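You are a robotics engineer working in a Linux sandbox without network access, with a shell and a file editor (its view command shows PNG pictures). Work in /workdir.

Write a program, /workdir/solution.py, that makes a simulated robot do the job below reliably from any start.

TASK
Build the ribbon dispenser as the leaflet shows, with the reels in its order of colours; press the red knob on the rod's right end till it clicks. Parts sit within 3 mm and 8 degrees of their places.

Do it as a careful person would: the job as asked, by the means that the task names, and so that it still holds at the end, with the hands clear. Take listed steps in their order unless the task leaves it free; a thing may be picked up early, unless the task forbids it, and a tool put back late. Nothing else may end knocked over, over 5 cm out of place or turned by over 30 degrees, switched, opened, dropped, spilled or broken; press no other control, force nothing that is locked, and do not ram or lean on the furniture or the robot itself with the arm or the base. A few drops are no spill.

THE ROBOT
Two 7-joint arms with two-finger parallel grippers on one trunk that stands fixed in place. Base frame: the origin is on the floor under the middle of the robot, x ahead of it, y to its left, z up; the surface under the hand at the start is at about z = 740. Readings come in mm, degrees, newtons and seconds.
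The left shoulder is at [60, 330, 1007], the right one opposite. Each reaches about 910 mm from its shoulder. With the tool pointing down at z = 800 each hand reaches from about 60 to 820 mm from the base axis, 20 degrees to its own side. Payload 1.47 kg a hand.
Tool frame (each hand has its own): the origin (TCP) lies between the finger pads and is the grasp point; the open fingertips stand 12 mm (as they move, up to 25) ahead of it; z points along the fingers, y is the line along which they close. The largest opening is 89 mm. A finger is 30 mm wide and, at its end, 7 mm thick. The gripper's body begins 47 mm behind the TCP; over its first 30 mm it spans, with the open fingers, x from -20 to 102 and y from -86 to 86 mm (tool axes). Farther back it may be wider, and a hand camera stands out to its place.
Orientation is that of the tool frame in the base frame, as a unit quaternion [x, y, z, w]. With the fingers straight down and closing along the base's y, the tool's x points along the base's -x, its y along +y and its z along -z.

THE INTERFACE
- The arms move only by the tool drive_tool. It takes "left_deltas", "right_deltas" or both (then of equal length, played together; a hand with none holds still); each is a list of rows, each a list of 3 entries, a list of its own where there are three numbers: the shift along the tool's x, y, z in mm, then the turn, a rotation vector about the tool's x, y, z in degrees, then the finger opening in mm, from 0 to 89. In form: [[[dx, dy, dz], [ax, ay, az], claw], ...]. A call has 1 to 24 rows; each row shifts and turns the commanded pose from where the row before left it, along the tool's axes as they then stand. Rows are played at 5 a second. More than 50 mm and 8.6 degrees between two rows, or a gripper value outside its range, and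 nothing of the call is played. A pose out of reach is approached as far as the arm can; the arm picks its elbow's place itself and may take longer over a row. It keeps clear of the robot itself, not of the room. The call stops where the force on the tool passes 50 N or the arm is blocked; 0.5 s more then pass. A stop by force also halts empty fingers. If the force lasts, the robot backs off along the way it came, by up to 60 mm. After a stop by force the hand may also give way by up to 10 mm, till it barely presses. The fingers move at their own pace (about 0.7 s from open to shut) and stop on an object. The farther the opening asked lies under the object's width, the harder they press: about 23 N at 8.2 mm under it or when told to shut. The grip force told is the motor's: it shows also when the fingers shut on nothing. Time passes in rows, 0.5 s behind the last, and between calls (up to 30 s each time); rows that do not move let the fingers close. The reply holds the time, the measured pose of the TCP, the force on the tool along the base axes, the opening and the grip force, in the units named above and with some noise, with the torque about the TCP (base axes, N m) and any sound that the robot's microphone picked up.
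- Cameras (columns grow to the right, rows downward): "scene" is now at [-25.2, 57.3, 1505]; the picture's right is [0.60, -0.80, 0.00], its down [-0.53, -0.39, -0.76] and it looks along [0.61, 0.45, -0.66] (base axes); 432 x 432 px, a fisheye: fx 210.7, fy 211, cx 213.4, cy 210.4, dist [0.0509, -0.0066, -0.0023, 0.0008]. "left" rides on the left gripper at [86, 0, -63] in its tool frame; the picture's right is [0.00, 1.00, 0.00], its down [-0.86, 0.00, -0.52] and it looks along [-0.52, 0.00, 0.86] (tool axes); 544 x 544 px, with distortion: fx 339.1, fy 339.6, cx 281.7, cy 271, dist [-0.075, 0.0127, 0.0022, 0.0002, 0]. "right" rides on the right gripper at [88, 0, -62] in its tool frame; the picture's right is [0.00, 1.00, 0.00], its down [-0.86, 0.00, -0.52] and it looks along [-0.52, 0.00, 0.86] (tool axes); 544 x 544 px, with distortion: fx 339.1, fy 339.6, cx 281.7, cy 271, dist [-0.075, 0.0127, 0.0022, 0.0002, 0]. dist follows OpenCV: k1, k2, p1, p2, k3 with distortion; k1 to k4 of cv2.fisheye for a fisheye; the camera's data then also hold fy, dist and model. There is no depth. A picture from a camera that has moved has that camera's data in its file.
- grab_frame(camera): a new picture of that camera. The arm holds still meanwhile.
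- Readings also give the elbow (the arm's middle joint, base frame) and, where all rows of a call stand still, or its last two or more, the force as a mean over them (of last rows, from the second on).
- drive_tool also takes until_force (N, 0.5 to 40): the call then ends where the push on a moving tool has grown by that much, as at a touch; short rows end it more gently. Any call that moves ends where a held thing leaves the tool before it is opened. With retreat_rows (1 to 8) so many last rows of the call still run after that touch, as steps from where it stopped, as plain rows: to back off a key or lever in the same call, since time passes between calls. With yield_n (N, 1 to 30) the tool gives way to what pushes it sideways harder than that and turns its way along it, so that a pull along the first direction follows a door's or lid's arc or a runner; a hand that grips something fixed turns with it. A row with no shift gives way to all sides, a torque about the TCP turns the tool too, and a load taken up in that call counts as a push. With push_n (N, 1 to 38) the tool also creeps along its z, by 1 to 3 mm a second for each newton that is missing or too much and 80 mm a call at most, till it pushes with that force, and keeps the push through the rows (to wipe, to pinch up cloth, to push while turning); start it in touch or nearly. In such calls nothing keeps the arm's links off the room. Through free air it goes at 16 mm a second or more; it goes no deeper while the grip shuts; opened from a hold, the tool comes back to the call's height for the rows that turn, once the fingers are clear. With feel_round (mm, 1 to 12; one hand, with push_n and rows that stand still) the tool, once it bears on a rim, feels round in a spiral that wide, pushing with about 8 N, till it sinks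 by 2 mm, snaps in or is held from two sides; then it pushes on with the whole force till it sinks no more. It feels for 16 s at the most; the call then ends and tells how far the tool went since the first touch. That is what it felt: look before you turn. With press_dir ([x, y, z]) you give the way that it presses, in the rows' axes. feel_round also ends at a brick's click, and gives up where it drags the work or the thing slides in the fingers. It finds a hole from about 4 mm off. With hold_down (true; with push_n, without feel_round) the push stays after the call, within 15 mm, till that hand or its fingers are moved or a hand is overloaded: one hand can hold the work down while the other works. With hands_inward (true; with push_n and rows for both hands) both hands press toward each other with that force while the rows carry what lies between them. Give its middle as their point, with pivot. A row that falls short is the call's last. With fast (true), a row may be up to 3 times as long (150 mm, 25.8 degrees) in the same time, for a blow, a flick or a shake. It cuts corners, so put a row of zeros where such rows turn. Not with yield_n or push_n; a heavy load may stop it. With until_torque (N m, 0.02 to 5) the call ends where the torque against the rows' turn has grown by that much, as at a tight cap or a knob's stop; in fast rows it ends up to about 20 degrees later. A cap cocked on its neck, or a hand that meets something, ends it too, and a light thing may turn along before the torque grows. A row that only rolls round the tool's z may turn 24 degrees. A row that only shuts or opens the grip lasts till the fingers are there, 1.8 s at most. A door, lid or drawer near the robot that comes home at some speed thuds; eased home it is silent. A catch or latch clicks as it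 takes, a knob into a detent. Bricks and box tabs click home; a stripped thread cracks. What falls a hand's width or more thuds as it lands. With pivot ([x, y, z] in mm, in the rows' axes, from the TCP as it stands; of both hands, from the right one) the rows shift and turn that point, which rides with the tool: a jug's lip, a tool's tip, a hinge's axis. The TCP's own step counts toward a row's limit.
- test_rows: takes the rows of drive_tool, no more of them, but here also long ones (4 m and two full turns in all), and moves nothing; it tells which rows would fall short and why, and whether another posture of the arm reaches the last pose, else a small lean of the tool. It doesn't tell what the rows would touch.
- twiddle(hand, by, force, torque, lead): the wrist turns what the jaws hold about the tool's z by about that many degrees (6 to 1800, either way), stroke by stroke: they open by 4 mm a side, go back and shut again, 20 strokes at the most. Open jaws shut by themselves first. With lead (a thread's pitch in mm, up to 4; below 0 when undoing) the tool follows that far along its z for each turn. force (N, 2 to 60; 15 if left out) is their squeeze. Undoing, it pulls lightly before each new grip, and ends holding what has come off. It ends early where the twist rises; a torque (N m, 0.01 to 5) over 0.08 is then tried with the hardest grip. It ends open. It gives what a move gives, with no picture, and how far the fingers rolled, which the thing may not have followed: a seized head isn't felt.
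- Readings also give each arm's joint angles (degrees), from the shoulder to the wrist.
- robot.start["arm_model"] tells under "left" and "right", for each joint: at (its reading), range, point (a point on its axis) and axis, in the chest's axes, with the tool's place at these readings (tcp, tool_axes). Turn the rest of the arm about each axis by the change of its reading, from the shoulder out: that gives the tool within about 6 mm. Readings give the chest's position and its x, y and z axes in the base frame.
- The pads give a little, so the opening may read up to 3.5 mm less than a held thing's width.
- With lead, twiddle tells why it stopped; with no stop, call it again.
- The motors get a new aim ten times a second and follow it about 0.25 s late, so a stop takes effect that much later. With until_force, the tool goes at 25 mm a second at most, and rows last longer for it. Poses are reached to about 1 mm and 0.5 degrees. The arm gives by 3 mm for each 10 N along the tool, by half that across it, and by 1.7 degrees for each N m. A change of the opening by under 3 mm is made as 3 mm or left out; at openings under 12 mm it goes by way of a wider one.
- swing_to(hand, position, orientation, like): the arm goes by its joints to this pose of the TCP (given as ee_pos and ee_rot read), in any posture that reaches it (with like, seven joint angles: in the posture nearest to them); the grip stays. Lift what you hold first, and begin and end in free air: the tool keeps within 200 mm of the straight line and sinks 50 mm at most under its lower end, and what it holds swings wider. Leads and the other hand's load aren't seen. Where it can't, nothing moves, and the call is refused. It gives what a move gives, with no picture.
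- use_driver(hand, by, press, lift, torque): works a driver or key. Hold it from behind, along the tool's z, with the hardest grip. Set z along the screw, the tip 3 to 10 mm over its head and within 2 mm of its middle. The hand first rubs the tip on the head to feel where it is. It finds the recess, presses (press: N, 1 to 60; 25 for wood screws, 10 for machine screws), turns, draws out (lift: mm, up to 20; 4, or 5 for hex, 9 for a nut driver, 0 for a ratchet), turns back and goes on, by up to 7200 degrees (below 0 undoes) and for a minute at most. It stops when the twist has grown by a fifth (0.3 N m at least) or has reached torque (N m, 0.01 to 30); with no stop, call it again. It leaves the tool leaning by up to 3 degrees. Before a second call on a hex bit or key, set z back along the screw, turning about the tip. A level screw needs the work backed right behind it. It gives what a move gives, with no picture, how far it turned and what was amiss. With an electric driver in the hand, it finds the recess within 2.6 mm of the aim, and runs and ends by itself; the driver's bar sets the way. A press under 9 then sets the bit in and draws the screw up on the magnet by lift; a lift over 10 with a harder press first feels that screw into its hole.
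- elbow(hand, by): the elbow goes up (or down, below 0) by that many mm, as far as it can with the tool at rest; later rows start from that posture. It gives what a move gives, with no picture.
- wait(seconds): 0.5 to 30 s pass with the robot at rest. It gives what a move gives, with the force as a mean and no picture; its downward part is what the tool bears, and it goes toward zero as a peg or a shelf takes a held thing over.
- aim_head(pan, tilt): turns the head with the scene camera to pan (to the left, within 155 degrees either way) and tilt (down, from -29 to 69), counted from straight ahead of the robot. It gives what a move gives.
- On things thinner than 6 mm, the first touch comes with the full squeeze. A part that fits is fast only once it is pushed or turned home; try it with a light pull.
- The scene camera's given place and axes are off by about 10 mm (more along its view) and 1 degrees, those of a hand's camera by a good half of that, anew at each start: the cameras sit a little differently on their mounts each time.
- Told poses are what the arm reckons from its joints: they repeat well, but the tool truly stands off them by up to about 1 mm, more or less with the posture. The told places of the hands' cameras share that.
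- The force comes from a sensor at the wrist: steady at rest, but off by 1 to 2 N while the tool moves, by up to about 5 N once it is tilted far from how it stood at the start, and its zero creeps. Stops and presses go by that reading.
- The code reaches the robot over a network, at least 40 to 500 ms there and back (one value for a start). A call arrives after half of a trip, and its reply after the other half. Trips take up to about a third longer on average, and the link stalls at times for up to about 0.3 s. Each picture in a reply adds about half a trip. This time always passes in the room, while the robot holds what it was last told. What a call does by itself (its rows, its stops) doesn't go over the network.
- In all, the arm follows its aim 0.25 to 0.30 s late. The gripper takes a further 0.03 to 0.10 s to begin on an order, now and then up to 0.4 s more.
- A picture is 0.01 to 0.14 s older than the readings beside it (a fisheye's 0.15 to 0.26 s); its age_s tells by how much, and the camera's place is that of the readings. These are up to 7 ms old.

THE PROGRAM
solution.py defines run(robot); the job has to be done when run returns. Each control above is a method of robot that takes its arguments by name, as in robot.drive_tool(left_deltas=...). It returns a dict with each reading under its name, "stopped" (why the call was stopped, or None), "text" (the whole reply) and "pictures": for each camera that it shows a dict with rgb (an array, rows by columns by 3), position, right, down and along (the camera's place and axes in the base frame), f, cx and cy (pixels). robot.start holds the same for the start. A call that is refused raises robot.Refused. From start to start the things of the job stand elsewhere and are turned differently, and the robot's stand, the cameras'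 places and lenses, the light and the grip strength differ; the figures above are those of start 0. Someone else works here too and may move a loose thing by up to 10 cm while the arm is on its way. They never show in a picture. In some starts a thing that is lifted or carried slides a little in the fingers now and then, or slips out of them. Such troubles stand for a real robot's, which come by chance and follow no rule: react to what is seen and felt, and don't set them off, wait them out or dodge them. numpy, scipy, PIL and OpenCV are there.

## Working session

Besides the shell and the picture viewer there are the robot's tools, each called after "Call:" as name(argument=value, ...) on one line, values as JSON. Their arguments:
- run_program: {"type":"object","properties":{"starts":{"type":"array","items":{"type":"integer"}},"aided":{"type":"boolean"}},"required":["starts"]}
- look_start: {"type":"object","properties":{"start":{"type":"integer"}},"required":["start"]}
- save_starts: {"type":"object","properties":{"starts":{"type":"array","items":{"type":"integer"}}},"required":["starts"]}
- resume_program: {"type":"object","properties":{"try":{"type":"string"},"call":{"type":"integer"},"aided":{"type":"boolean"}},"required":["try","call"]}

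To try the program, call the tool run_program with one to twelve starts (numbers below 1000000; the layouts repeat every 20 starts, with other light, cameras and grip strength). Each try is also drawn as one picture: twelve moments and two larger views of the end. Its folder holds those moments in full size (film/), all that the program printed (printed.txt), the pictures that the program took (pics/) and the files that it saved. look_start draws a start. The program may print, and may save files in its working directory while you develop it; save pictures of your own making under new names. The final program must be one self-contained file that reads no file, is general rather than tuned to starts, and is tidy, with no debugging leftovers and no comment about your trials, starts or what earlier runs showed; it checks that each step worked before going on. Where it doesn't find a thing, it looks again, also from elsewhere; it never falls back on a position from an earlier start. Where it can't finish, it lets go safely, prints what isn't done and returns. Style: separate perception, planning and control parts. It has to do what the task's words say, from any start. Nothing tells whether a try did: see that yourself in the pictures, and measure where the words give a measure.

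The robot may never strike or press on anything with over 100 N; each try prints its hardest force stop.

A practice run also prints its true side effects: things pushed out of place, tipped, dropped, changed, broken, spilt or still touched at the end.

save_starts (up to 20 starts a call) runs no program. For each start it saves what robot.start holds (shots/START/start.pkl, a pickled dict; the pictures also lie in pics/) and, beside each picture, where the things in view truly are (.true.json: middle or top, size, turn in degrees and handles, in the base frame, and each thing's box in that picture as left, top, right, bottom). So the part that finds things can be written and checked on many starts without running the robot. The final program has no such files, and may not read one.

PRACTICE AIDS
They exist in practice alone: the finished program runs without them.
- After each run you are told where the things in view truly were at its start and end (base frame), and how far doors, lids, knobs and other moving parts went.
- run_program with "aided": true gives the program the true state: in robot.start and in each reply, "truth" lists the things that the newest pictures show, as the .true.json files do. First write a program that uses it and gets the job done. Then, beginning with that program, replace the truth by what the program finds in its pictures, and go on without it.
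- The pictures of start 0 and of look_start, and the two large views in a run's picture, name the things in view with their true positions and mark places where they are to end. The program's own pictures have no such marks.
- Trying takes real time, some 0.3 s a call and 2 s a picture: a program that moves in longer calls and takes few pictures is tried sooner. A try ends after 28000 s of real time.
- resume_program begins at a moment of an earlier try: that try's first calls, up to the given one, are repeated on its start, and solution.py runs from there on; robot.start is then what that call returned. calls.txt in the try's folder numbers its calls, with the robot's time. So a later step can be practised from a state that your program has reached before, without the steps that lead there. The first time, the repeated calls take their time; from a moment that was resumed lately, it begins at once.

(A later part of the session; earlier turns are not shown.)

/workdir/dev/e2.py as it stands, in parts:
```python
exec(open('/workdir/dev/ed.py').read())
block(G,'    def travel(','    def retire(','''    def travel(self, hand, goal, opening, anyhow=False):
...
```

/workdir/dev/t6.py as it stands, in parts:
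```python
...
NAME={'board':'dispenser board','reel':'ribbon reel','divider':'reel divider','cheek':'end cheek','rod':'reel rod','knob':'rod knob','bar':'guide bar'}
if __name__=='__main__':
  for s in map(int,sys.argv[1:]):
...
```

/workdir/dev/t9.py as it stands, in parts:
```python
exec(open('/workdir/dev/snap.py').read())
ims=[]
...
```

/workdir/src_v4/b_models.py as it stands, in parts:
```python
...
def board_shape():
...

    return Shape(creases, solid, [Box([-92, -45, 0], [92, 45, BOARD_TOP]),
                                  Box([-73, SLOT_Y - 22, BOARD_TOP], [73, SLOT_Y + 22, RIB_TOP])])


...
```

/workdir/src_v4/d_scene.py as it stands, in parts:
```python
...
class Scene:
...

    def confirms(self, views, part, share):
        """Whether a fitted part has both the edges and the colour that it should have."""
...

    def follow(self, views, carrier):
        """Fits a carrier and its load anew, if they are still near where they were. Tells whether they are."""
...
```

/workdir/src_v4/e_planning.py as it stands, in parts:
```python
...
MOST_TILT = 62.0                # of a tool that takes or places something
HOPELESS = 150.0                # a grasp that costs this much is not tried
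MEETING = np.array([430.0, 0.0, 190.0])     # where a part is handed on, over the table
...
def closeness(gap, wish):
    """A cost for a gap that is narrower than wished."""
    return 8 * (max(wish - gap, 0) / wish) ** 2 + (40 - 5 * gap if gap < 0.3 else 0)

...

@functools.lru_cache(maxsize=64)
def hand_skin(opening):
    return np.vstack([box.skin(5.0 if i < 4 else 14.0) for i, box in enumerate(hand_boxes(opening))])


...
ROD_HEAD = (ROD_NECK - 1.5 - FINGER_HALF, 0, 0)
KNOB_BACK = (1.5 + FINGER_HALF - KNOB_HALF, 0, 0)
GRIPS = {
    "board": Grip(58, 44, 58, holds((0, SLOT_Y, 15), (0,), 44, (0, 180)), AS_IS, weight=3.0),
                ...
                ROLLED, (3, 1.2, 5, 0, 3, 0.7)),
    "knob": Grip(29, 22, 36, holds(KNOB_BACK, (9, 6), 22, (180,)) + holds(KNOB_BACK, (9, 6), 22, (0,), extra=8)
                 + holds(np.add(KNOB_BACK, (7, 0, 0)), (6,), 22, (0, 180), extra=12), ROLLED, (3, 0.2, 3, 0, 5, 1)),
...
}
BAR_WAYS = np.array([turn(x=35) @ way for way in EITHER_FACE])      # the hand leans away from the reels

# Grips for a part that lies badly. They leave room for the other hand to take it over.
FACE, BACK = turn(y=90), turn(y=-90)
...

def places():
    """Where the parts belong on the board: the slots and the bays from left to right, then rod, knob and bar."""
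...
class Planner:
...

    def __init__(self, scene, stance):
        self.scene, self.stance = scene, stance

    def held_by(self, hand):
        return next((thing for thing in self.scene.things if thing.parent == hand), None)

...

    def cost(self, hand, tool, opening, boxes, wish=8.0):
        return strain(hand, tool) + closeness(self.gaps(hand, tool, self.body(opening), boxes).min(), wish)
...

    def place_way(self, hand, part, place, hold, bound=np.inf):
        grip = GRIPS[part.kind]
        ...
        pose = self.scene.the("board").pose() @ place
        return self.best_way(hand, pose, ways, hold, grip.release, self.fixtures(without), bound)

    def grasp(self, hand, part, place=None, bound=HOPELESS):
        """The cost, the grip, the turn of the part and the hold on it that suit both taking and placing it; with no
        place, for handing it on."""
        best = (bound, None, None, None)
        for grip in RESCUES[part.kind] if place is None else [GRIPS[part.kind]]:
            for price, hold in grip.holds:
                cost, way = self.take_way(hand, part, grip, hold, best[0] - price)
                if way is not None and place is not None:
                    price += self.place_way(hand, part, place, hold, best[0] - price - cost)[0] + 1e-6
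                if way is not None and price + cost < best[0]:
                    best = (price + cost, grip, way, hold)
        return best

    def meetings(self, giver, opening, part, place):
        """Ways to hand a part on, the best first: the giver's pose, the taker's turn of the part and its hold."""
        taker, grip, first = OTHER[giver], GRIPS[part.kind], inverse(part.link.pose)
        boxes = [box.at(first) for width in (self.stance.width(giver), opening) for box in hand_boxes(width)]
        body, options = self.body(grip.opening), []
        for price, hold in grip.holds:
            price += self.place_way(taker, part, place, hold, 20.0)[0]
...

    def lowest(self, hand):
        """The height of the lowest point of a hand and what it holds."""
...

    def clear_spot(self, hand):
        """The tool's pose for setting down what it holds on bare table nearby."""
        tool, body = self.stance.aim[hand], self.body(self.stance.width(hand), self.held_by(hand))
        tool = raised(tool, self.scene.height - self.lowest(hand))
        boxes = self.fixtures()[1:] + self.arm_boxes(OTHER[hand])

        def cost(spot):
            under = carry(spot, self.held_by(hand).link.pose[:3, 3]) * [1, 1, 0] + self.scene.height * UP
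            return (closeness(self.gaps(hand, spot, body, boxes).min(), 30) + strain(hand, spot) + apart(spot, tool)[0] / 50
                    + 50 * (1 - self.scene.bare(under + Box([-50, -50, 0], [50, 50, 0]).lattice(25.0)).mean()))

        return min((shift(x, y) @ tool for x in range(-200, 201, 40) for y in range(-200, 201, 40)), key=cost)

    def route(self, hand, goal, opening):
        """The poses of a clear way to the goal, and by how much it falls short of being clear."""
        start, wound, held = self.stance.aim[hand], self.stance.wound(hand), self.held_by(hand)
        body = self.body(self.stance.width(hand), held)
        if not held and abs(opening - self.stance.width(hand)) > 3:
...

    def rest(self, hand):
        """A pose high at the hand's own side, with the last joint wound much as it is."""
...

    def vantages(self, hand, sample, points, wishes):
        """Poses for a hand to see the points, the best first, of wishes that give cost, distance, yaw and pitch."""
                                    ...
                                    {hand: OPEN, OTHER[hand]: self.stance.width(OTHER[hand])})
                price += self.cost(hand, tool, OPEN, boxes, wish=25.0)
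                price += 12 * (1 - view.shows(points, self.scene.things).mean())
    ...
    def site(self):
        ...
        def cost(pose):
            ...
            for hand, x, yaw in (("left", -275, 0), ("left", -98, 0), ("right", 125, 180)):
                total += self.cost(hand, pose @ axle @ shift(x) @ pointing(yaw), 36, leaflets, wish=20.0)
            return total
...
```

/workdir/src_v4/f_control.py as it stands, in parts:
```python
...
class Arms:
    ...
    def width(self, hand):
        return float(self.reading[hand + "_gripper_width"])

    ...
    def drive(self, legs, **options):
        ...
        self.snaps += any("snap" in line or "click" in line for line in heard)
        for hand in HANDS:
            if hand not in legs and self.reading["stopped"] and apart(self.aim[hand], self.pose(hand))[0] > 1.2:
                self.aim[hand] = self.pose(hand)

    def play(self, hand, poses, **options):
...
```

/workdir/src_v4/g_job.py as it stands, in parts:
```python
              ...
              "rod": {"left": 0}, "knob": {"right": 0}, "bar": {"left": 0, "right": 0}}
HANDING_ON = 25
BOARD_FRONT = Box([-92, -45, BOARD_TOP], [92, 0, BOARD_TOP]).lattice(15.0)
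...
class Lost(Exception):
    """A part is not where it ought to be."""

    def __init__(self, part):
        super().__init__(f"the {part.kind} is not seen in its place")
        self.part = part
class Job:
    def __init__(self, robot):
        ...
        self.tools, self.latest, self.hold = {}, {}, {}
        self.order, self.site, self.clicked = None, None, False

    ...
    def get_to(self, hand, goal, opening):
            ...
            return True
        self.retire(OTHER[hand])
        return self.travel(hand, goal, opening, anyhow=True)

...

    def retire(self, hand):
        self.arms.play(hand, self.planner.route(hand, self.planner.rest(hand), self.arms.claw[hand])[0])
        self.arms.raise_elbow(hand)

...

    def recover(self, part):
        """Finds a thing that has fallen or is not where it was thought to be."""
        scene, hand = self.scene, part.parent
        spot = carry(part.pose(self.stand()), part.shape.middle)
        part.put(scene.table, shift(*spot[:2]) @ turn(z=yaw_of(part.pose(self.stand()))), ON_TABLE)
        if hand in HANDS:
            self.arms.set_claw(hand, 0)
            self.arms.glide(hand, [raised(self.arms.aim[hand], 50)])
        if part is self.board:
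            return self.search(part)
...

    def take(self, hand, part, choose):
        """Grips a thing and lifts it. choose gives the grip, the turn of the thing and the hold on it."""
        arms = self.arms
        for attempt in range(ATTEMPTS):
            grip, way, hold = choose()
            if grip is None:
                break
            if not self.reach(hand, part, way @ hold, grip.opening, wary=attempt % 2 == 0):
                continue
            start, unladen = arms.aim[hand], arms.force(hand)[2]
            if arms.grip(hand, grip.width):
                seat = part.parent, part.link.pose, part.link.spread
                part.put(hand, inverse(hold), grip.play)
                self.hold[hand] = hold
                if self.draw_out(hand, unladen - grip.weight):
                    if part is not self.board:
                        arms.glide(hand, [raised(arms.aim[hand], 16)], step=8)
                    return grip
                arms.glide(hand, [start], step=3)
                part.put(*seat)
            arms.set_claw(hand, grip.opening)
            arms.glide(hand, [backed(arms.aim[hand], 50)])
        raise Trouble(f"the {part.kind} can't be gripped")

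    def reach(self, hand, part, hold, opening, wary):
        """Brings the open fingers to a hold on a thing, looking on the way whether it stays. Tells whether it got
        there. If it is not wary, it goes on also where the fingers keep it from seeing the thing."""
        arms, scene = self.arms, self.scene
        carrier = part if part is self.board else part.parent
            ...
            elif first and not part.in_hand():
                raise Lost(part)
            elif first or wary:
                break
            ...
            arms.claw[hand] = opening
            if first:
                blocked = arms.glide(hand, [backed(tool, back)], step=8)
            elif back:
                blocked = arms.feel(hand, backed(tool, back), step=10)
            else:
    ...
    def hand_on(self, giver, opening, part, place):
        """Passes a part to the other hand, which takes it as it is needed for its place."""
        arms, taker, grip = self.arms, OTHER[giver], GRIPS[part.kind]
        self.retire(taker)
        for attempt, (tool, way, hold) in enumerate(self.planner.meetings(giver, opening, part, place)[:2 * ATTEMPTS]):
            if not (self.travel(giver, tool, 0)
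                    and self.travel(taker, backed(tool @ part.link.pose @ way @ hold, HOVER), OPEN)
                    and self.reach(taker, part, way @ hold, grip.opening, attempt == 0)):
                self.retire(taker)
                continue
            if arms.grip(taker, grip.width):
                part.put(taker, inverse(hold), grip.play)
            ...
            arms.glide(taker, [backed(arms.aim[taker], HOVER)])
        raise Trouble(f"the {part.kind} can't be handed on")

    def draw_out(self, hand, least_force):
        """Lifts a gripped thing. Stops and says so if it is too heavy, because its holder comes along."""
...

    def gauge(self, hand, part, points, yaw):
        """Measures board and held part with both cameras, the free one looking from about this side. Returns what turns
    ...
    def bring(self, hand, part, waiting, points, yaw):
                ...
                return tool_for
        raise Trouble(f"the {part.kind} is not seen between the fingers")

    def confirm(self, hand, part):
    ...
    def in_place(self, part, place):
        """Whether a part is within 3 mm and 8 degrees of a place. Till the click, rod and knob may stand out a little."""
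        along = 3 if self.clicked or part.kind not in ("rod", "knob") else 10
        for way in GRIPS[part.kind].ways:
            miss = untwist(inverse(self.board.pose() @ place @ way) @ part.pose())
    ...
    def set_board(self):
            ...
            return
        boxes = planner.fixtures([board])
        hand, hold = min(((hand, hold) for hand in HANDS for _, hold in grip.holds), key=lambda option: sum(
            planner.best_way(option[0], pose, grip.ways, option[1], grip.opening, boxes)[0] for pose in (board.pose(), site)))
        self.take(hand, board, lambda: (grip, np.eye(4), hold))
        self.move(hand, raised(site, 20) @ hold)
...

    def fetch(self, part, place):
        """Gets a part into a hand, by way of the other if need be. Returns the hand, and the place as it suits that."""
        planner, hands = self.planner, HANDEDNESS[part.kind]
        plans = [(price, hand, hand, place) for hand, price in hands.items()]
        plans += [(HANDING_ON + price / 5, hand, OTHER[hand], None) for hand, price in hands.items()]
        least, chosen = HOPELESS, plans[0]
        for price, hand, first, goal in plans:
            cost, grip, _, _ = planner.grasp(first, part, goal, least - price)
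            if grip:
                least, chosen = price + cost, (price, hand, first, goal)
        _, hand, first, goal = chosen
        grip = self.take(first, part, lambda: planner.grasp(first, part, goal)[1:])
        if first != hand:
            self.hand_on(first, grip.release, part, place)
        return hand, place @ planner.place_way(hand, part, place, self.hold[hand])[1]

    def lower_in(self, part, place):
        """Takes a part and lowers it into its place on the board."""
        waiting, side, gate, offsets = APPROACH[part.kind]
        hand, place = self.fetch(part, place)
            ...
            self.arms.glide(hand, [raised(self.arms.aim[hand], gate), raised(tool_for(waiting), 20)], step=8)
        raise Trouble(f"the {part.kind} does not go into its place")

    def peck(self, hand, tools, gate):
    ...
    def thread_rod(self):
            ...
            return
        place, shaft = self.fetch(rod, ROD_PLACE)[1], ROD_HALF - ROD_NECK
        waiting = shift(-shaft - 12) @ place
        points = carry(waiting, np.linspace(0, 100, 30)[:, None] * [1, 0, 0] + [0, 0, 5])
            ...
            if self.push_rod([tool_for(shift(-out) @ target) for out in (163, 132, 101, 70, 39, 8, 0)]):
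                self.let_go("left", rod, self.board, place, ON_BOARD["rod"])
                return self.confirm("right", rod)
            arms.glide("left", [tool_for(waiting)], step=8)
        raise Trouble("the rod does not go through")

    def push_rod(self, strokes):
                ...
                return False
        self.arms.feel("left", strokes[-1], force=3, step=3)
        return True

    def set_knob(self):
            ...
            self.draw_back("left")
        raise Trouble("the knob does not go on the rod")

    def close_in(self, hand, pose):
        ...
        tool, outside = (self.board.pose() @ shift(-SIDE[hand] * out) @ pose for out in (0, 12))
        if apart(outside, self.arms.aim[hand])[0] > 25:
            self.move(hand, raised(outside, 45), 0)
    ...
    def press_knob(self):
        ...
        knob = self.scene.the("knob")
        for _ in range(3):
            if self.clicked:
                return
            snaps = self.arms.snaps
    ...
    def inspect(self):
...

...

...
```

```bash
cd /workdir; cat > dev/e3.py <<'E'
exec(open('/workdir/dev/ed.py').read())
# models: the ribs as two rows
sub(B,'''    return Shape(creases, solid, [Box([-92, -45, 0], [92, 45, BOARD_TOP]),
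                                  Box([-73, SLOT_Y - 22, BOARD_TOP], [73, SLOT_Y + 22, RIB_TOP])])
''','''    ribs = [Box([-73, SLOT_Y + 16 * side, BOARD_TOP], [73, SLOT_Y + 22 * side, RIB_TOP]) for side in (-1, 1)]
    return Shape(creases, solid, [Box([-92, -45, 0], [92, 45, BOARD_TOP])] + ribs)
''')
# scene
block(D,'    def confirms(self','    def follow(self','''    def has_its_colour(self, views, part):
        """Whether a part has the right colour, if the views show enough of it to tell."""
        colours = self.core_colours(views, part)
        return len(colours) <= 20 or part.kind in ("board", "rod") or suits(colours, part).mean() > 0.25

    def confirms(self, views, part, share):
        """Whether a fitted part has both the edges and the colour that it should have."""
        return share > LEAST_AGREEMENT[part.kind] and self.has_its_colour(views, part)

''')
# planning
sub(E,'''@functools.lru_cache(maxsize=64)
def hand_skin(opening):
    return np.vstack([box.skin(5.0 if i < 4 else 14.0) for i, box in enumerate(hand_boxes(opening))])
''','''@functools.lru_cache(maxsize=128)
def hand_skin(opening, *others):
    """Points on a hand, and on its fingers also at other openings."""
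    return np.vstack([box.skin(5.0 if i < 4 else 14.0) for i, box in enumerate(hand_boxes(opening))]
                     + [box.skin(5.0) for other in others for box in hand_boxes(other)[:4]])
''')
sub(E,'''KNOB_BACK = (1.5 + FINGER_HALF - KNOB_HALF, 0, 0)
''','''KNOB_HOLDS = [(price, shift(1.5 + FINGER_HALF - KNOB_HALF + back) @ hold) for yaw, extra in ((180, 0), (0, 8))
              for back, pasts, dearer in ((0, (9, 6), 0), (7, (6,), 12))
              for price, hold in holds((0, 0, 0), pasts, 22, (yaw,), extra=extra + dearer)]
# For a knob that stands on its bore, the corners of the fingers point at the table.
KNOB_HOLDS += [(15 + yaw / -30, shift(-2 - KNOB_HALF * 0.6) @ hold @ shift((FINGER_HALF - 2) * (1 if yaw else -1)))
               for yaw in (0, 180) for _, hold in holds((0, 0, 0), (0,), 22, (yaw,), side=turn(y=45))]
''')
block(E,'    "knob": Grip(29','}\nBAR_WAYS','''    "knob": Grip(29, 22, 36, KNOB_HOLDS, ROLLED, (3, 0.2, 3, 0, 5, 1)),
    "bar": Grip(22, 8, 13, [hold for x in (0, -30, 30) for hold in holds((x, 0, 0), (4.5, 1.8), 8, (0,), extra=abs(x) / 8)],
                ROLLED_EITHER_END, (3, 0.2, 3, 0, 3, 0.5)),
''')
block(E,'# Grips for a part that lies badly','def places','''# Where a part that lies badly can be pinched: the point between the fingers, the ways across, the width, how far the
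# fingertips go past the point, and a cost, which is high where little room is left for the other hand to take over.
THROUGH, SIDEWAYS, UPRIGHT = np.eye(3)[:, None]
RADIAL = [way[:3, 1] for way in ROLLED[:24:2]]
PLATE_PINCHES = [((0, 0, 27), UPRIGHT, 54, (6, 2, 0.5), 6), ((0, 0, 7), THROUGH, 6, (7, 0), 0),
                 ((0, 0, 30), THROUGH, 6, (7, 0), 6)]
PINCHES = {
    "cheek": [((0, -15, 12.3), SIDEWAYS, 74, (6, 2, 0.5), 0), ((0, -42, 20), UPRIGHT, 18.7, (6, 2, 0.5), 0),
              ((0, -42, 16), THROUGH, 6, (7, 0), 2)] + PLATE_PINCHES,
    "divider": [((0, 0, 7), SIDEWAYS, 44, (6, 2, 0.5), 0)] + PLATE_PINCHES,
    "reel": [((0, 0, 0), RADIAL, 56, (7, 0), 0), ((0, 0, 0), THROUGH, 22, (-8, -16), 6)],
    "rod": [((x, 0, 0), RADIAL, 8, (3.5, 1.5), price) for x, price in ((25, 0), (70, 1), (-30, 6))],
    "knob": [((-3, 0, 0), RADIAL, 22, (0,), 0), ((0, 0, 0), RADIAL, 22, (7, 3), 6), ((0, 0, 0), THROUGH, 19, (7, 3), 6)],
    "bar": [((x, 0, 0), RADIAL, 8, (4.5, 1.8), 0) for x in (-64, 64)],
}


def rescues(part):
    """Grips for a part that lies badly, from above as far as its pose allows."""
    up = part.pose()[2, :3]
    for room, (point, ways, width, pasts, price) in itertools.product((14, 6), PINCHES[part.kind]):
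        for across in ways:
            if abs(up @ across) < 0.75:
                side = frame((0, 0, 0), np.cross(across, up), up - (up @ across) * across)
                options = holds(point, pasts, width, (0, 180), (0, 20, -20, 40, -40), side, price + (14 - room) / 3)
                options = [(cost + abs(x) / 4, hold @ shift(x)) for cost, hold in options for x in (0, 6, -6, 12, -12)]
                yield Grip(min(width + room, OPEN), width, min(width + 10, OPEN), options, AS_IS,
                           weight=GRIPS[part.kind].weight)


def fits(part, hold, width):
    """Whether a hand with this hold on a part meets nothing of it but what it is to grip."""
    points = carry(inverse(hold), part.shape.points)
    return min(box.gap(points).min() for box in hand_boxes(width + 1)) > -0.1


''')
block(E,'    def __init__(self, scene, stance)','    def held_by','''    def __init__(self, scene, stance):
        self.scene, self.stance = scene, stance
        self.balked = []        # poses of a tool at which taking something has failed

''')
block(E,'    def cost(self, hand','    def place_way','''    def cost(self, hand, tool, body, boxes, wish=8.0):
        return strain(hand, tool) + closeness(self.gaps(hand, tool, body, boxes).min(), wish)

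    def best_way(self, hand, pose, ways, hold, body, boxes, bound=np.inf):
        """The cost, and the turn of the thing at this pose, with which a hold on it suits the hand best."""
        tools, best = pose @ ways @ hold, (bound, None)
        for i in np.argsort(tools[:, 2, 2]):
            price = tilt(tools[i]) / 15
            if tilt(tools[i]) > MOST_TILT or price >= best[0]:
                break
            price += sum(12 * np.exp(-sum(apart(tools[i], tool)) / 25) for tool in self.balked)
            for back, share in ((0, 1.0), (9, 0.3), (30, 0.2), (60, 0.3)):
                if price + share * strain(hand, backed(tools[i], back)) >= best[0]:
                    break
                price += share * self.cost(hand, backed(tools[i], back), body, boxes)
            else:
                best = min(best, (price, ways[i]), key=lambda option: option[0])
        return best

''')
sub(E,"return self.best_way(hand, pose, ways, hold, grip.release, self.fixtures(without), bound)","return self.best_way(hand, pose, ways, hold, hand_skin(grip.release), self.fixtures(without), bound)")
block(E,'    def grasp(self','    def meetings','''    def grasp(self, hand, part, place=None, bound=HOPELESS):
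        """The cost, the grip, the turn of the part and the hold on it that suit both taking and placing it; with no
        place, for just taking it up."""
        best, boxes = (bound, None, None, None), self.fixtures([part])
        for grip in rescues(part) if place is None else [GRIPS[part.kind]]:
            body = hand_skin(grip.opening, grip.width)
            for price, hold in grip.holds:
                if price >= best[0]:
                    break
                cost, way = self.best_way(hand, part.pose(), grip.ways, hold, body, boxes, best[0] - price)
                if way is None or place is None and not fits(part, hold, grip.width):
                    continue
                if place is not None:
                    price += self.place_way(hand, part, place, hold, best[0] - price - cost)[0] + 1e-6
                if price + cost < best[0]:
                    best = (price + cost, grip, way, hold)
        return best

''')
block(E,'    def clear_spot','    def route','''    def clear_spot(self, hand):
        """The tool's pose for setting down what it holds on bare table, where both hands can get at it."""
        held = self.held_by(hand)
        tool, body = self.stance.aim[hand], self.body(self.stance.width(hand), held)
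        middle = carry(tool @ held.link.pose, held.shape.middle)
        tool = shift(-middle[0], -middle[1], self.scene.height - self.lowest(hand)) @ tool
        boxes, around = self.fixtures()[1:], Box([-50, -50, 0], [50, 50, 0]).lattice(25.0) + self.scene.height * UP

        def cost(spot):
            bare = self.scene.bare(around + spot).mean()
            return (self.cost(hand, shift(*spot) @ tool, body, boxes, 40) + 30 * (1 - bare)
                    + sum(strain(either, shift(*spot + (self.scene.height + 20) * UP) @ pointing(SIDE[either] * 180))
                          for either in HANDS) / 4 + np.linalg.norm((spot - MEETING)[:2]) / 150)

        return shift(*min(Box([260, -300, 0], [620, 300, 0]).lattice(20.0), key=cost)) @ tool

''')
block(E,'    def rest(self','    def vantages','''    def rest(self, hand, others):
        """A pose high at the hand's own side, out of the way of these poses of the other, and wound much as it is."""
        side = max(420, *(SIDE[hand] * pose[1, 3] + 330 for pose in others))
        tool = shift(370, SIDE[hand] * side, self.scene.height + 240)
        wound = np.clip(self.stance.wound(hand), 60, 300)
        return tool @ pointing(bearing(hand, tool) + SIDE[hand] * wound)

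''')
sub(E,"price += self.cost(hand, tool, OPEN, boxes, wish=25.0)","price += self.cost(hand, tool, hand_skin(OPEN), boxes, wish=25.0)")
sub(E,"pose @ axle @ shift(x) @ pointing(yaw), 36, leaflets, wish=20.0)","pose @ axle @ shift(x) @ pointing(yaw), hand_skin(36), leaflets, 20.0)")
# job
sub(G,'''        self.retire(OTHER[hand])
        return self.travel(hand, goal, opening, anyhow=True)''','''        self.retire(OTHER[hand], goal)
        return self.travel(hand, goal, opening, anyhow=True)''')
sub(G,'''    def retire(self, hand):
        self.arms.play(hand, self.planner.route(hand, self.planner.rest(hand), self.arms.claw[hand])[0])
''','''    def retire(self, hand, *others):
        """Takes a hand out of the way of the other, and of these poses that it is to go to."""
        rest = self.planner.rest(hand, [self.arms.aim[OTHER[hand]], *others])
        self.arms.play(hand, self.planner.route(hand, rest, self.arms.claw[hand])[0])
''')
block(G,'    def recover(self','        if part is self.board:','''    def recover(self, part):
        """Finds a thing that has fallen or is not where it was thought to be. If it is still held, it is set down."""
        scene = self.scene
        if part.parent in HANDS:
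            self.set_down(part.parent)
        spot = carry(part.pose(), part.shape.middle)
        part.put(scene.table, shift(*spot[:2]) @ turn(z=yaw_of(part.pose())), ON_TABLE)
''')
block(G,'    def take(self','    def reach(self','''    def take(self, hand, part, choose):
        """Grips a thing and lifts it. choose gives the grip, the turn of the thing and the hold on it."""
        arms = self.arms
        for attempt in range(ATTEMPTS):
            grip, way, hold = choose()
            if grip is None:
                raise Trouble(f"the {part.kind} lies where it can't be gripped")
            tool = part.pose() @ way @ hold
            if self.reach(hand, part, way @ hold, grip.opening, wary=attempt % 2 == 0):
                start, unladen = arms.aim[hand], arms.force(hand)[2]
                if arms.grip(hand, grip.width):
                    seat = part.parent, part.link.pose, part.link.spread
                    part.put(hand, inverse(hold), grip.play)
                    self.hold[hand] = hold
                    if self.draw_out(hand, unladen - grip.weight):
                        if part is not self.board:
                            arms.glide(hand, [raised(arms.aim[hand], 16)], step=8)
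                        self.planner.balked.clear()
                        return grip
                    arms.glide(hand, [start], step=3)
                    part.put(*seat)
                arms.set_claw(hand, grip.opening)
                arms.glide(hand, [backed(arms.aim[hand], 50)])
            if attempt or part.parent is self.scene.table:
                self.planner.balked.append(tool)
        raise Lost(part)

''')
sub(G,'''            if first:
                blocked = arms.glide(hand, [backed(tool, back)], step=8)
            elif back:
''','''            if back:
''')
sub(G,'''        """Passes a part to the other hand, which takes it as it is needed for its place."""
        arms, taker, grip = self.arms, OTHER[giver], GRIPS[part.kind]
        self.retire(taker)
        for attempt, (tool, way, hold) in enumerate(self.planner.meetings(giver, opening, part, place)[:2 * ATTEMPTS]):
            if not (self.travel(giver, tool, 0)
                    and self.travel(taker, backed(tool @ part.link.pose @ way @ hold, HOVER), OPEN)
                    and self.reach(taker, part, way @ hold, grip.opening, attempt == 0)):
                self.retire(taker)
                continue
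''','''        """Passes a part to the other hand, which takes it as it is needed for its place."""
        arms, taker, grip = self.arms, OTHER[giver], GRIPS[part.kind]
        for attempt, (tool, way, hold) in enumerate(self.planner.meetings(giver, opening, part, place)[:ATTEMPTS]):
            self.retire(taker)
            if not (self.get_to(giver, tool, 0)
                    and self.travel(taker, backed(tool @ part.link.pose @ way @ hold, HOVER), OPEN)
                    and self.reach(taker, part, way @ hold, grip.opening, attempt == 0)):
                continue
''')
sub(G,'''        raise Trouble(f"the {part.kind} can't be handed on")
''','''        raise Lost(part)
''')
sub(G,'''    def gauge(self, hand, part, points, yaw):''','''    def set_down(self, hand):
        """Lays what a hand still holds on bare table, and lifts the hand from where the thing has left it."""
        arms, part = self.arms, self.planner.held_by(hand)
        if arms.holding.pop(hand, None):
            self.retire(OTHER[hand])
            self.get_to(hand, raised(self.planner.clear_spot(hand), 30), 0)
            arms.feel(hand, raised(arms.aim[hand], self.scene.height - 3 - self.planner.lowest(hand)), force=3, step=4)
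            arms.set_claw(hand, min(arms.width(hand) + 12, OPEN))
        part.put(self.scene.table, inverse(self.scene.table.pose()) @ part.pose(self.stand()), LOOSE)
        arms.glide(hand, [backed(arms.aim[hand], 50)], step=12)

    def gauge(self, hand, part, points, yaw):''')
sub(G,'''        raise Trouble(f"the {part.kind} is not seen between the fingers")
''','''        raise Lost(part)
''')
sub(G,'''        """Whether a part is within 3 mm and 8 degrees of a place. Till the click, rod and knob may stand out a little."""
        along = 3 if self.clicked or part.kind not in ("rod", "knob") else 10
''','''        """Whether a part is within 3 mm and 8 degrees of a place. Along the rod, the plates keep a reel near enough;
        and till the click, rod and knob may stand out a little."""
        along = 5 if part.kind == "reel" else 14 if part.kind in ("rod", "knob") and not self.clicked else 3
''')
sub(G,'''            planner.best_way(option[0], pose, grip.ways, option[1], grip.opening, boxes)[0] for pose in (board.pose(), site)))
''','''            planner.best_way(option[0], pose, grip.ways, option[1], body, boxes)[0] for pose in (board.pose(), site)))
''')
sub(G,'''        boxes = planner.fixtures([board])
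''','''        body, boxes = hand_skin(grip.opening), planner.fixtures([board])
''')
block(G,'    def fetch(self','    def lower_in','''    def fetch(self, part, place):
        """Gets a part into a hand, by way of the other if need be. Returns the hand, and the place as it suits that."""
        planner, hands = self.planner, HANDEDNESS[part.kind]
        plans = [(price, hand, place) for hand, price in hands.items()]
        plans += [(HANDING_ON + hands.get(OTHER[hand], 40) / 5, hand, None) for hand in HANDS]
        least, hand, goal = HOPELESS, *plans[0][1:]
        for price, *plan in sorted(plans, key=lambda plan: plan[0]):
            cost, grip, _, _ = planner.grasp(plan[0], part, plan[1], least - price)
            if grip:
                least, hand, goal = price + cost, *plan
        grip = self.take(hand, part, lambda: planner.grasp(hand, part, goal)[1:])
        if goal is None:
            if OTHER[hand] not in hands:
                raise Lost(part)
            self.hand_on(hand, grip.release, part, place)
            hand = OTHER[hand]
        return hand, place @ planner.place_way(hand, part, place, self.hold[hand])[1]

''')
sub(G,'''        raise Trouble(f"the {part.kind} does not go into its place")
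''','''        raise Lost(part)
''')
sub(G,'''            return
        place, shaft = self.fetch''','''            return
        self.inspect()
        place, shaft = self.fetch''')
sub(G,'''                self.let_go("left", rod, self.board, place, ON_BOARD["rod"])
''','''                out = (tool_for(target) - arms.pose("left"))[:3, 3] @ along
                self.let_go("left", rod, self.board, shift(-out) @ place, ON_BOARD["rod"])
''')
sub(G,'''        raise Trouble("the rod does not go through")
''','''        raise Lost(rod)
''')
sub(G,'''        self.arms.feel("left", strokes[-1], force=3, step=3)
        return True
''','''        for _ in range(3):
            self.arms.feel("left", strokes[-1], force=3, step=3)
            if apart(strokes[-1], self.arms.pose("left"))[0] < 2.5:
                break
        return True
''')
sub(G,'''        raise Trouble("the knob does not go on the rod")
''','''        raise Lost(knob)
''')
sub(G,'''            if not self.in_place(part, min(ALL_PLACES[part.kind], key=lambda place: apart(place, part.link.pose)[0])):
                raise Trouble(f"a {part.kind} is not in its place")
''','''            place = min(ALL_PLACES[part.kind], key=lambda place: apart(place, part.link.pose)[0])
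            if not self.in_place(part, place) or part.colour and not scene.has_its_colour(views, part):
                if self.clicked and part.kind != "bar":
                    raise Trouble(f"a {part.kind} is not in its place")
                raise Lost(part)
''')
block(G,'        for hand in HANDS:\n            part = self.planner.held_by(hand)','        for hand in HANDS:\n            self.retire(hand)','''        for hand in HANDS:
            if self.planner.held_by(hand):
                self.set_down(hand)
''')
sub(G,'HANDING_ON = 25','HANDING_ON = 28')
sub(G,'''    """A part is not where it ought to be."""''','''    """A part is not where it ought to be, or can't be got there as it is held."""''')
sub(G,'''        raise Trouble("too much has gone astray")''','''        raise Trouble(f"the {lost.kind} can't be got into its place")''')
sub(G,'''        super().__init__(f"the {part.kind} is not seen in its place")''','''        super().__init__(f"the {part.kind} is astray")''')
sub(Z,"('hand_on', 'leave', 'fetch', 'search', 'inspect', 'recover')","('hand_on', 'leave', 'fetch', 'search', 'inspect', 'recover', 'set_down')")
sub(Z,"'hold', untwist(","'w', out[1].width, out[1].opening, 'hold', untwist(")
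E
python3 dev/e3.py; python3 dev/build.py; cat dev/lib.py | head -20
```

```text
import sys,pickle,glob,time,os
for _f in sorted(glob.glob('/workdir/src/[a-y]_*.py')): exec(compile(open(_f).read(),_f,'exec'))
from PIL import Image
np.set_printoptions(precision=2,suppress=True,linewidth=200)
def toolpose(r,h):
    T=shift(*r[h+'_ee_pos']); T[:3,:3]=Rotation.from_quat(r[h+'_ee_rot']).as_matrix(); return T
def draw(v,traces,sc=2,rot=True):
    im=cv2.resize(v.rgb,None,fx=sc,fy=sc,interpolation=cv2.INTER_CUBIC)
    for t in traces:
        if t.view is v and len(t.points)>2:
            off,w=t.measure(2.5); _,uv,_=t.project()
            for p,o,c in zip(uv,off,w):
                cv2.circle(im,tuple(np.round((p+.5)*sc-.5).astype(int).tolist()),1 if sc>1.5 else 0,(0,255,0) if abs(o)<.8 and c>.3 else (255,0,255) if c>.3 else (0,160,255),-1)
    return np.ascontiguousarray(im[::-1,::-1]) if rot else im
def tile(ims,cols,out='/workdir/pics/a.png'):
    h=max(i.shape[0] for i in ims); w=max(i.shape[1] for i in ims); W=np.zeros((h*((len(ims)+cols-1)//cols),w*cols,3),np.uint8)
    for k,i in enumerate(ims): W[k//cols*h:k//cols*h+i.shape[0],k%cols*w:k%cols*w+i.shape[1]]=i
    Image.fromarray(W).save(out)
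def truth_of(s):
    T={}
```

```bash
cd /workdir; cat > dev/e4.py <<'E'
exec(open('/workdir/dev/ed.py').read())
block(E,'# For a knob that stands on its bore','GRIPS = {','''# A knob that stands on its bore is taken aslant, with a corner of each finger pointing at the table.
KNOB_HOLDS += [(12, hold @ shift(FINGER_HALF)) for _, hold in holds((1 - KNOB_HALF, 0, 0), (0,), 22, (180,), (-35, -45))]
''')
sub(E,'''[((-3, 0, 0), RADIAL, 22, (0,), 0), ((0, 0, 0), RADIAL, 22, (7, 3), 6), ((0, 0, 0), THROUGH, 19, (7, 3), 6)],''','''[((-3, 0, 0), RADIAL, 22, (0,), 10), ((0, 0, 0), RADIAL, 22, (7, 3), 16),
             ((0, 0, 0), THROUGH, 19, (7, 3), 16)],''')
sub(G,'''if apart(outside, self.arms.aim[hand])[0] > 25:''','''if sum(apart(outside, self.arms.aim[hand])) > 30:''')
E
python3 dev/e4.py; cat > dev/t10.py <<'E'
exec(open('/workdir/dev/snap.py').read())
def plan(J,part,place):
    P=J.planner; hands=HANDEDNESS[part.kind]; t0=time.time()
    plans = [(price, hand, place) for hand, price in hands.items()]
    plans += [(HANDING_ON + hands.get(OTHER[hand], 40) / 5, hand, None) for hand in HANDS]
    least=HOPELESS; best=None
    for price,h,g in sorted(plans,key=lambda p:p[0]):
        c,grip,way,hold=P.grasp(h,part,g,least-price)
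        if grip: least=price+c; best=(h,g,c,grip,way,hold)
    if not best: return 'NONE t%.0f'%(time.time()-t0),None
    h,g,c,grip,way,hold=best; tool=part.pose()@way@hold
    gap=P.gaps(h,tool,hand_skin(grip.opening,grip.width),P.fixtures([part])).min()
    s='%s %s c%.0f w%.0f/%.0f tilt%.0f gap%.1f t%.0f'%(h,'direct' if g is not None else 'rescue',c,grip.width,grip.opening,tilt(tool),gap,time.time()-t0)
    if g is None and OTHER[h] in hands:
        keep=part.parent,part.link; part.put(h,inverse(hold),LOOSE); J.arms.reading[h+'_gripper_width']=grip.width
        s+=' meetings %d'%len(P.meetings(h,grip.release,part,place)); part.parent,part.link=keep
    return s,best
if __name__=='__main__' and sys.argv[0].endswith('t10.py'):
  for run,n,place in (('019_start35',210,SLOTS[3]),('019_start39',112,SLOTS[0]),('019_start37',299,SLOTS[3]),('019_start40',817,BAR_PLACE),('019_start38',None,SLOTS[0])):
    d,D=snaps(run); k=min(c for c in D['marks'] if D['marks'][c][0] in('fetch','leave') and c>=(n or 95)-5); st=D['marks'][k][1]
    J=Job(Fake(st['reading'])); restore(J,st); part=[t for t in J.scene.things if t.parent is J.scene.table and t.kind in IN_SEAT][0]
    print(run,part.kind,plan(J,part,place)[0],flush=True)
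E
export OMP_NUM_THREADS=1; python3 dev/t10.py & python3 dev/t7.py 0 3 6 10 14 17; wait
```

```text
019_start35 divider left rescue c61 w54/60 tilt1 gap-0.1 t9 meetings 0
019_start39 cheek left rescue c12 w54/68 tilt0 gap3.0 t6 meetings 0
019_start37 divider left rescue c59 w44/58 tilt1 gap-1.2 t9 meetings 0
019_start40 bar left direct c12 w8/22 tilt0 gap1.2 t2
0 t13 c2/20/1,0 c4/20/12,12 d3/20/1,0 d2/20/0,0 d1/20/0,0 d2/20/1,0 r5/17/2,15 r5/22/10,10 r5/22/10,10 r5/22/11,10 r6/17/0,15 r8/20/0,0 k18/6/8,0 b6/2/0,35
019_start38 cheek left rescue c14 w54/68 tilt1 gap1.5 t9 meetings 0
3 t14 c2/20/0,0 c4/16/12,12 d2/20/0,0 d2/20/0,0 d1/20/0,0 d2/20/1,0 r5/17/0,15 r5/22/9,10 r5/22/10,10 r4/22/8,10 r6/17/0,15 r7/20/0,0 k20/6/8,0 b6/2/0,35
6 t14 c2/20/0,0 c4/16/12,12 d4/20/12,12 d2/20/0,0 d1/20/0,0 d2/20/1,0 r6/17/0,15 r5/22/9,10 r5/17/0,0 r5/17/0,0 r10/12/10,10 r7/20/0,0 k11/6/8,0 b6/2/0,35
10 t12 c4/20/0,0 c4/16/12,12 d4/20/12,12 d4/16/12,12 d4/20/12,12 d6/20/12,12 r5/17/0,15 r5/22/10,10 r5/22/10,10 r5/22/10,10 r7/12/2,8 r7/20/0,0 k13/6/8,8 b6/2/0,35
14 t12 c2/20/0,0 c2/20/0,0 d2/20/1,0 d2/20/0,0 d1/20/0,0 d1/20/0,0 r5/17/0,15 r5/22/10,10 r5/22/10,10 r5/22/10,10 r7/12/1,8 r15/14/0,0 k12/6/8,0 b6/2/0,35
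17 t13 c2/20/0,0 c4/16/12,12 d4/20/12,12 d2/20/0,0 d1/20/0,0 d2/20/1,0 r7/12/1,8 r5/22/10,10 r5/22/10,10 r5/17/0,0 r8/7/2,0 r7/20/0,0 k20/6/8,0 b6/2/0,35
```

```bash
cd /workdir; cat > dev/e5.py <<'E'
exec(open('/workdir/dev/ed.py').read())
sub(E,'''for back, pasts, dearer in ((0, (9, 6), 0), (7, (6,), 12))
              for price, hold in holds((0, 0, 0), pasts, 22, (yaw,), extra=extra + dearer)]''','''for back, past, dearer in ((0, 9, 0), (0, 6, 3), (7, 6, 12))
              for price, hold in holds((0, 0, 0), (past,), 22, (yaw,), extra=extra + dearer)]''')
sub(E,'''    "bar": Grip(22, 8, 13, [hold for x in (0, -30, 30) for hold in holds((x, 0, 0), (4.5, 1.8), 8, (0,), extra=abs(x) / 8)],
                ROLLED_EITHER_END, (3, 0.2, 3, 0, 3, 0.5)),''','''    "bar": Grip(22, 8, 13, BAR_HOLDS, ROLLED_EITHER_END, (3, 0.2, 3, 0, 3, 0.5)),''')
sub(E,'''GRIPS = {''','''BAR_HOLDS = [hold for x in (0, -30, 30) for past, extra in ((4.5, 0), (1.8, 8))
             for hold in holds((x, 0, 0), (past,), 8, (0,), extra=extra + abs(x) / 8)]
GRIPS = {''')
sub(E,'''"divider": [((0, 0, 7), SIDEWAYS, 44, (6, 2, 0.5), 0)] + PLATE_PINCHES,''','''"divider": [((0, 0, z), SIDEWAYS, 44, (6, 2, 0.5), price) for z, price in ((7, 0), (12, 2))] + PLATE_PINCHES,''')
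sub(E,'''    def lowest(self, hand):''','''    def drag(self, part):
        """The cost, the hand and its two poses for drawing a part into the open, with shut fingers pressed on it."""
        pose, boxes, best = part.pose(), self.fixtures([part])[1:], (np.inf, None, None, None)
        points, middle = carry(pose, part.shape.points), carry(pose, part.shape.core.mean(axis=0))

        def room(move):
            gaps = np.min([box.gap(points + move) for box in boxes], axis=0)
            return gaps.min(), np.minimum(gaps, 30).mean()

        for yaw, length in itertools.product(range(0, 360, 20), (20, 40, 60)):
            move = length * turn(z=yaw)[:3, 0]
            squeeze = min(room(0)[0], 0) - min(room(move * share)[0] for share in (0.25, 0.5, 0.75, 1))
            price = 2 * max(squeeze, 0) + room(0)[1] - room(move)[1] + length / 20
            price += 10 * (not self.scene.bare((middle + move)[None] * [1, 1, 0] + self.scene.height * UP)[0])
            for hand, spin in itertools.product(HANDS, range(0, 360, 45)) if price < best[0] else []:
                tool = backed(shift(*middle[:2], points[:, 2].max()) @ pointing(spin), fingertip(0))
                cost = price + sum(self.cost(hand, shift(*move * share) @ tool, hand_skin(0), boxes) for share in (0, 0.5, 1))
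                best = min(best, (cost, hand, tool, shift(*move) @ tool), key=lambda option: option[0])
        return best

    def lowest(self, hand):''')
E
python3 dev/e5.py; cat > dev/t11.py <<'E'
exec(open('/workdir/dev/t10.py').read())
rng=np.random.default_rng(int(sys.argv[1]))
def rest_pose(J,part,xy):
    k=part.kind; o=rng.choice([90,-90]) if k in('cheek','divider') else rng.choice([0,90,-90]) if k in('reel','knob') else 0
    R=turn(z=rng.uniform(0,360))@turn(y=o)@(turn(y=2.2) if k=='rod' else np.eye(4))
    pts=carry(R,part.shape.points); mid=carry(R,part.shape.middle)
    return shift(xy[0]-mid[0],xy[1]-mid[1],J.scene.height-pts[:,2].min())@R,o
runs=[os.path.basename(d) for d in glob.glob('/workdir/runs/018*')]
for it in range(int(sys.argv[2])):
    run=rng.choice(runs); d,D=snaps(run); ks=sorted(c for c in D['marks'] if D['marks'][c][0]=='fetch'); i=rng.integers(len(ks)-1)
    J=Job(Fake(D['marks'][ks[i]][1]['reading'])); nxt=D['marks'][ks[i+1]][1]; restore(J,D['marks'][ks[i]][1]); S=J.scene; b=S.things.index(J.board)
    c=[n for n,t in enumerate(S.things) if t.parent is not J.board and nxt['things'][n][1]==b]
    if not c: continue
    part=S.things[c[0]]; place=min(ALL_PLACES[part.kind],key=lambda p:apart(p,nxt['things'][c[0]][2][0])[0])
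    if len(sys.argv)>3 and part.kind not in sys.argv[3:]: continue
    S.bare=lambda p:np.ones(len(p),bool)
    a,e=part.pose()[:2,3],(J.board.pose()@place)[:2,3]; boxes=J.planner.fixtures([part])[1:]
    while True:
        T,o=rest_pose(J,part,a+(e-a)*rng.uniform()+rng.normal(size=2)*35)
        g=min(bx.gap(carry(T,np.vstack([part.shape.points,part.shape.core]))).min() for bx in boxes)
        if g>0: break
    part.put(S.table,inverse(S.table.pose())@T,LOOSE)
    s,best=plan(J,part,place)
    if best is None or best[2]>38:
        t0=time.time(); c,h,t1,t2=J.planner.drag(part); s+=' | drag %s c%.0f len%.0f t%.0f'%(h,c,apart(t1,t2)[0],time.time()-t0)
        part.link.pose=shift(*(t2-t1)[:3,3])@part.link.pose; s+=' -> '+plan(J,part,place)[0]
    print(part.kind,o,'near %.0f:'%g,s,flush=True)
E
export OMP_NUM_THREADS=1; timeout 560 python3 dev/t11.py 1 30 > /tmp/a1.txt 2>&1 & (python3 dev/t10.py; timeout 500 python3 dev/t11.py 2 25) > /tmp/a2.txt 2>&1; wait; cat /tmp/a1.txt /tmp/a2.txt | sort
```

```text
019_start35 divider left rescue c61 w54/60 tilt1 gap-0.1 t12 meetings 0
019_start37 divider left rescue c8 w44/58 tilt1 gap2.8 t5 meetings 0
019_start38 cheek left rescue c14 w54/68 tilt1 gap1.5 t10 meetings 0
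019_start39 cheek left rescue c12 w54/68 tilt0 gap3.0 t6 meetings 0
019_start40 bar left direct c19 w8/22 tilt0 gap1.2 t3
cheek -90 near 0: left rescue c14 w54/68 tilt0 gap2.4 t9 meetings 0
cheek -90 near 2: left rescue c16 w54/68 tilt0 gap2.4 t6 meetings 0
cheek -90 near 2: left rescue c7 w74/88 tilt0 gap2.4 t2 meetings 385
cheek 90 near 0: left rescue c24 w54/60 tilt20 gap0.5 t11 meetings 0
cheek 90 near 0: left rescue c7 w74/88 tilt0 gap2.4 t1 meetings 252
cheek 90 near 13: left rescue c10 w74/88 tilt0 gap2.4 t5 meetings 273
cheek 90 near 1: left rescue c7 w19/33 tilt0 gap2.4 t3 meetings 343
cheek 90 near 7: right rescue c7 w74/88 tilt0 gap2.4 t3 meetings 364
divider -90 near 0: left rescue c9 w44/58 tilt0 gap1.2 t3 meetings 392
divider -90 near 10: right rescue c7 w44/58 tilt0 gap2.4 t2 meetings 392
divider -90 near 12: left rescue c13 w54/68 tilt0 gap2.4 t8 meetings 0
divider -90 near 17: left rescue c8 w44/58 tilt0 gap2.4 t2 meetings 392
divider -90 near 24: left rescue c8 w44/58 tilt0 gap2.4 t3 meetings 392
divider -90 near 2: left rescue c13 w54/68 tilt0 gap2.4 t8 meetings 0
divider -90 near 6: left rescue c14 w54/68 tilt0 gap2.4 t6 meetings 0
divider -90 near 7: left rescue c15 w44/58 tilt0 gap0.6 t8 meetings 280
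divider -90 near 9: right rescue c7 w44/58 tilt0 gap2.4 t2 meetings 392
divider 90 near 0: left rescue c82 w54/68 tilt0 gap-2.7 t11 meetings 0 | drag left c-10 len40 t3 -> left rescue c7 w44/58 tilt0 gap2.4 t2 meetings 392
divider 90 near 1: left rescue c13 w54/68 tilt0 gap2.4 t8 meetings 0
divider 90 near 1: left rescue c18 w54/68 tilt0 gap0.9 t9 meetings 0
divider 90 near 3: left rescue c14 w54/68 tilt0 gap2.4 t11 meetings 0
divider 90 near 5: left rescue c17 w44/58 tilt0 gap0.6 t8 meetings 280
divider 90 near 7: left rescue c10 w44/58 tilt0 gap2.4 t4 meetings 308
divider 90 near 9: left rescue c10 w44/50 tilt0 gap2.4 t4 meetings 392
divider 90 near 9: left rescue c10 w44/58 tilt0 gap2.4 t4 meetings 308
knob -90 near 15: right direct c27 w22/29 tilt45 gap1.0 t2
knob -90 near 26: right direct c27 w22/29 tilt45 gap1.0 t2
knob -90 near 27: right direct c27 w22/29 tilt45 gap1.0 t2
knob 0 near 6: left rescue c12 w22/36 tilt15 gap5.1 t3 meetings 0
knob 90 near 33: left rescue c10 w22/36 tilt0 gap12.5 t0 meetings 168
reel -90 near 0: right rescue c2 w56/70 tilt0 gap4.0 t1 meetings 224
reel -90 near 0: right rescue c2 w56/70 tilt0 gap4.0 t4 meetings 224
reel -90 near 5: right rescue c2 w56/70 tilt0 gap4.0 t4 meetings 224
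reel -90 near 7: right rescue c2 w56/70 tilt0 gap4.0 t1 meetings 224
reel -90 near 8: right rescue c2 w56/70 tilt0 gap4.0 t2 meetings 126
reel 0 near 11: left direct c10 w56/70 tilt15 gap3.2 t6
reel 0 near 15: left direct c7 w56/70 tilt8 gap7.3 t5
reel 0 near 2: left direct c7 w56/70 tilt15 gap7.2 t3
reel 0 near 2: right rescue c6 w22/36 tilt0 gap9.2 t27 meetings 0
reel 0 near 3: right rescue c6 w22/36 tilt0 gap15.0 t22 meetings 0
reel 0 near 5: left direct c8 w56/70 tilt0 gap7.0 t7
reel 0 near 6: left direct c7 w56/70 tilt15 gap7.2 t5
reel 0 near 9: left direct c16 w56/70 tilt30 gap1.5 t8
reel 90 near 31: right rescue c2 w56/70 tilt0 gap4.0 t1 meetings 126
reel 90 near 32: right rescue c2 w56/70 tilt0 gap4.0 t1 meetings 126
reel 90 near 39: right rescue c2 w56/70 tilt0 gap4.0 t1 meetings 224
reel 90 near 6: right rescue c2 w56/70 tilt0 gap4.0 t1 meetings 224
reel 90 near 8: right rescue c2 w56/70 tilt0 gap4.0 t1 meetings 126
reel 90 near 8: right rescue c2 w56/70 tilt0 gap4.0 t2 meetings 224
rod 0 near 15: left direct c16 w22/36 tilt2 gap2.0 t1
rod 0 near 20: left direct c16 w22/36 tilt2 gap2.0 t1
rod 0 near 22: left direct c15 w22/36 tilt2 gap1.8 t1
rod 0 near 26: left direct c17 w22/36 tilt2 gap2.0 t1
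rod 0 near 27: left direct c17 w22/36 tilt2 gap2.0 t1
```

```bash
cd /workdir; cat > dev/e6.py <<'E'
exec(open('/workdir/dev/ed.py').read())
sub(E,'''HOPELESS = 150.0 ''','''CRAMPED = 40.0                  # a grasp that costs this much would touch something else
HOPELESS = 150.0 ''')
sub(E,'''(40 - 5 * gap if gap < 0.3 else 0)''','''(CRAMPED - 5 * gap if gap < 0.3 else 0)''')
sub(E,'''"""The cost, the hand and its two poses for drawing a part into the open, with shut fingers pressed on it."""''','''"""The hand and its two poses for drawing a part into the open, with the shut fingers pressed on it."""''')
sub(E,'''key=lambda option: option[0])
        return best

    def lowest''','''key=lambda option: option[0])
        return best[1:]

    def lowest''')
sub(G,'''        least, hand, goal = HOPELESS, *plans[0][1:]
        for price, *plan in sorted(plans, key=lambda plan: plan[0]):
            cost, grip, _, _ = planner.grasp(plan[0], part, plan[1], least - price)
            if grip:
                least, hand, goal = price + cost, *plan
''','''        least, (extra, hand, goal) = HOPELESS, plans[0]
        for plan in sorted(plans, key=lambda plan: plan[0]):
            cost, grip, _, _ = planner.grasp(plan[1], part, plan[2], least - plan[0])
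            if grip:
                least, (extra, hand, goal) = plan[0] + cost, plan
        if least - extra > CRAMPED and part.parent is self.scene.table and self.drags < 3:
            self.drag(part)
            raise Lost(part)
        self.drags = 0
''')
sub(G,'''    def draw_out(self''','''    def drag(self, part):
        """Draws a part that lies too near to something into the open."""
        arms, (hand, start, end) = self.arms, self.planner.drag(part)
        self.move(hand, raised(start, 20), 0)
        arms.feel(hand, raised(start, -20), force=2.5, step=4)
        move = shift(*(end - start)[:3, 3])
        arms.glide(hand, [arms.aim[hand], move @ arms.aim[hand]], step=4, push_n=4)
        arms.glide(hand, [raised(arms.aim[hand], 40)], step=10)
        part.put(part.parent, move @ part.link.pose, LOOSE)
        self.drags += 1

    def draw_out(self''')
sub(G,"self.order, self.site, self.clicked = None, None, False","self.order, self.site, self.clicked, self.drags = None, None, False, 0")
sub(Z,"'recover', 'set_down')","'recover', 'set_down', 'drag')")
E
python3 dev/e6.py; sed -i 's/c,h,t1,t2=J.planner.drag(part)/c=0; h,t1,t2=J.planner.drag(part)/' dev/t11.py; cat > dev/t12.py <<'E'
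exec(open('/workdir/dev/t10.py').read())
for run,n,place in (('019_start35',210,SLOTS[3]),('019_start39',112,SLOTS[0]),('019_start40',644,BAYS[4])):
    d,D=snaps(run); k=min(c for c in D['marks'] if D['marks'][c][0] in('fetch','leave') and c>=n-5); st=D['marks'][k][1]
    _,fv=load(run,*[v['n'] for s in D['snaps'][:10] for v in s['views']])
    J=Job(Fake(st['reading'])); restore(J,st); J.scene.first_views=fv; part=[t for t in J.scene.things if t.parent is J.scene.table and t.kind in IN_SEAT][0]
    t0=time.time(); h,a,b=J.planner.drag(part); print(run,h,a[:3,3],b[:3,3],time.time()-t0)
    s,(h,g,c,grip,way,hold)=plan(J,part,place); J.arms.aim[h]=raised(part.pose()@way@hold,40); part.put(h,inverse(hold),LOOSE); J.arms.reading[h+'_gripper_width']=grip.width
    t0=time.time(); T=J.planner.clear_spot(h); print(s,T[:3,3],J.planner.gaps(h,T,J.planner.body(grip.width,part),J.planner.fixtures()[1:]).min(),time.time()-t0)
E
OMP_NUM_THREADS=1 python3 dev/t12.py; sed -i 's/p=0.6/p=0.5/' dev/sab.py; python3 dev/build.py dev/sab.py
```

```text
019_start35 left [566.65 -25.45 769.97] [551.33 -12.59 769.97] 3.0674798488616943
left rescue c61 w54/60 tilt1 gap-0.1 t11 meetings 0 [379.8  -40.02 764.32] 36.599233327762015 7.468945741653442
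019_start39 left [533.62  76.08 791.4 ] [487.66 114.64 791.4 ] 2.0829200744628906
left rescue c12 w54/68 tilt0 gap3.0 t6 meetings 0 [ 327.78 -167.17  764.36] 37.82408734303821 8.018098831176758
019_start40 left [487.22 287.71 786.54] [543.6  267.19 786.54] 2.7505109310150146
left rescue c2 w56/70 tilt0 gap4.4 t10 meetings 224 [ 299.95 -179.96  765.3 ] 40.0 8.060388565063477
```

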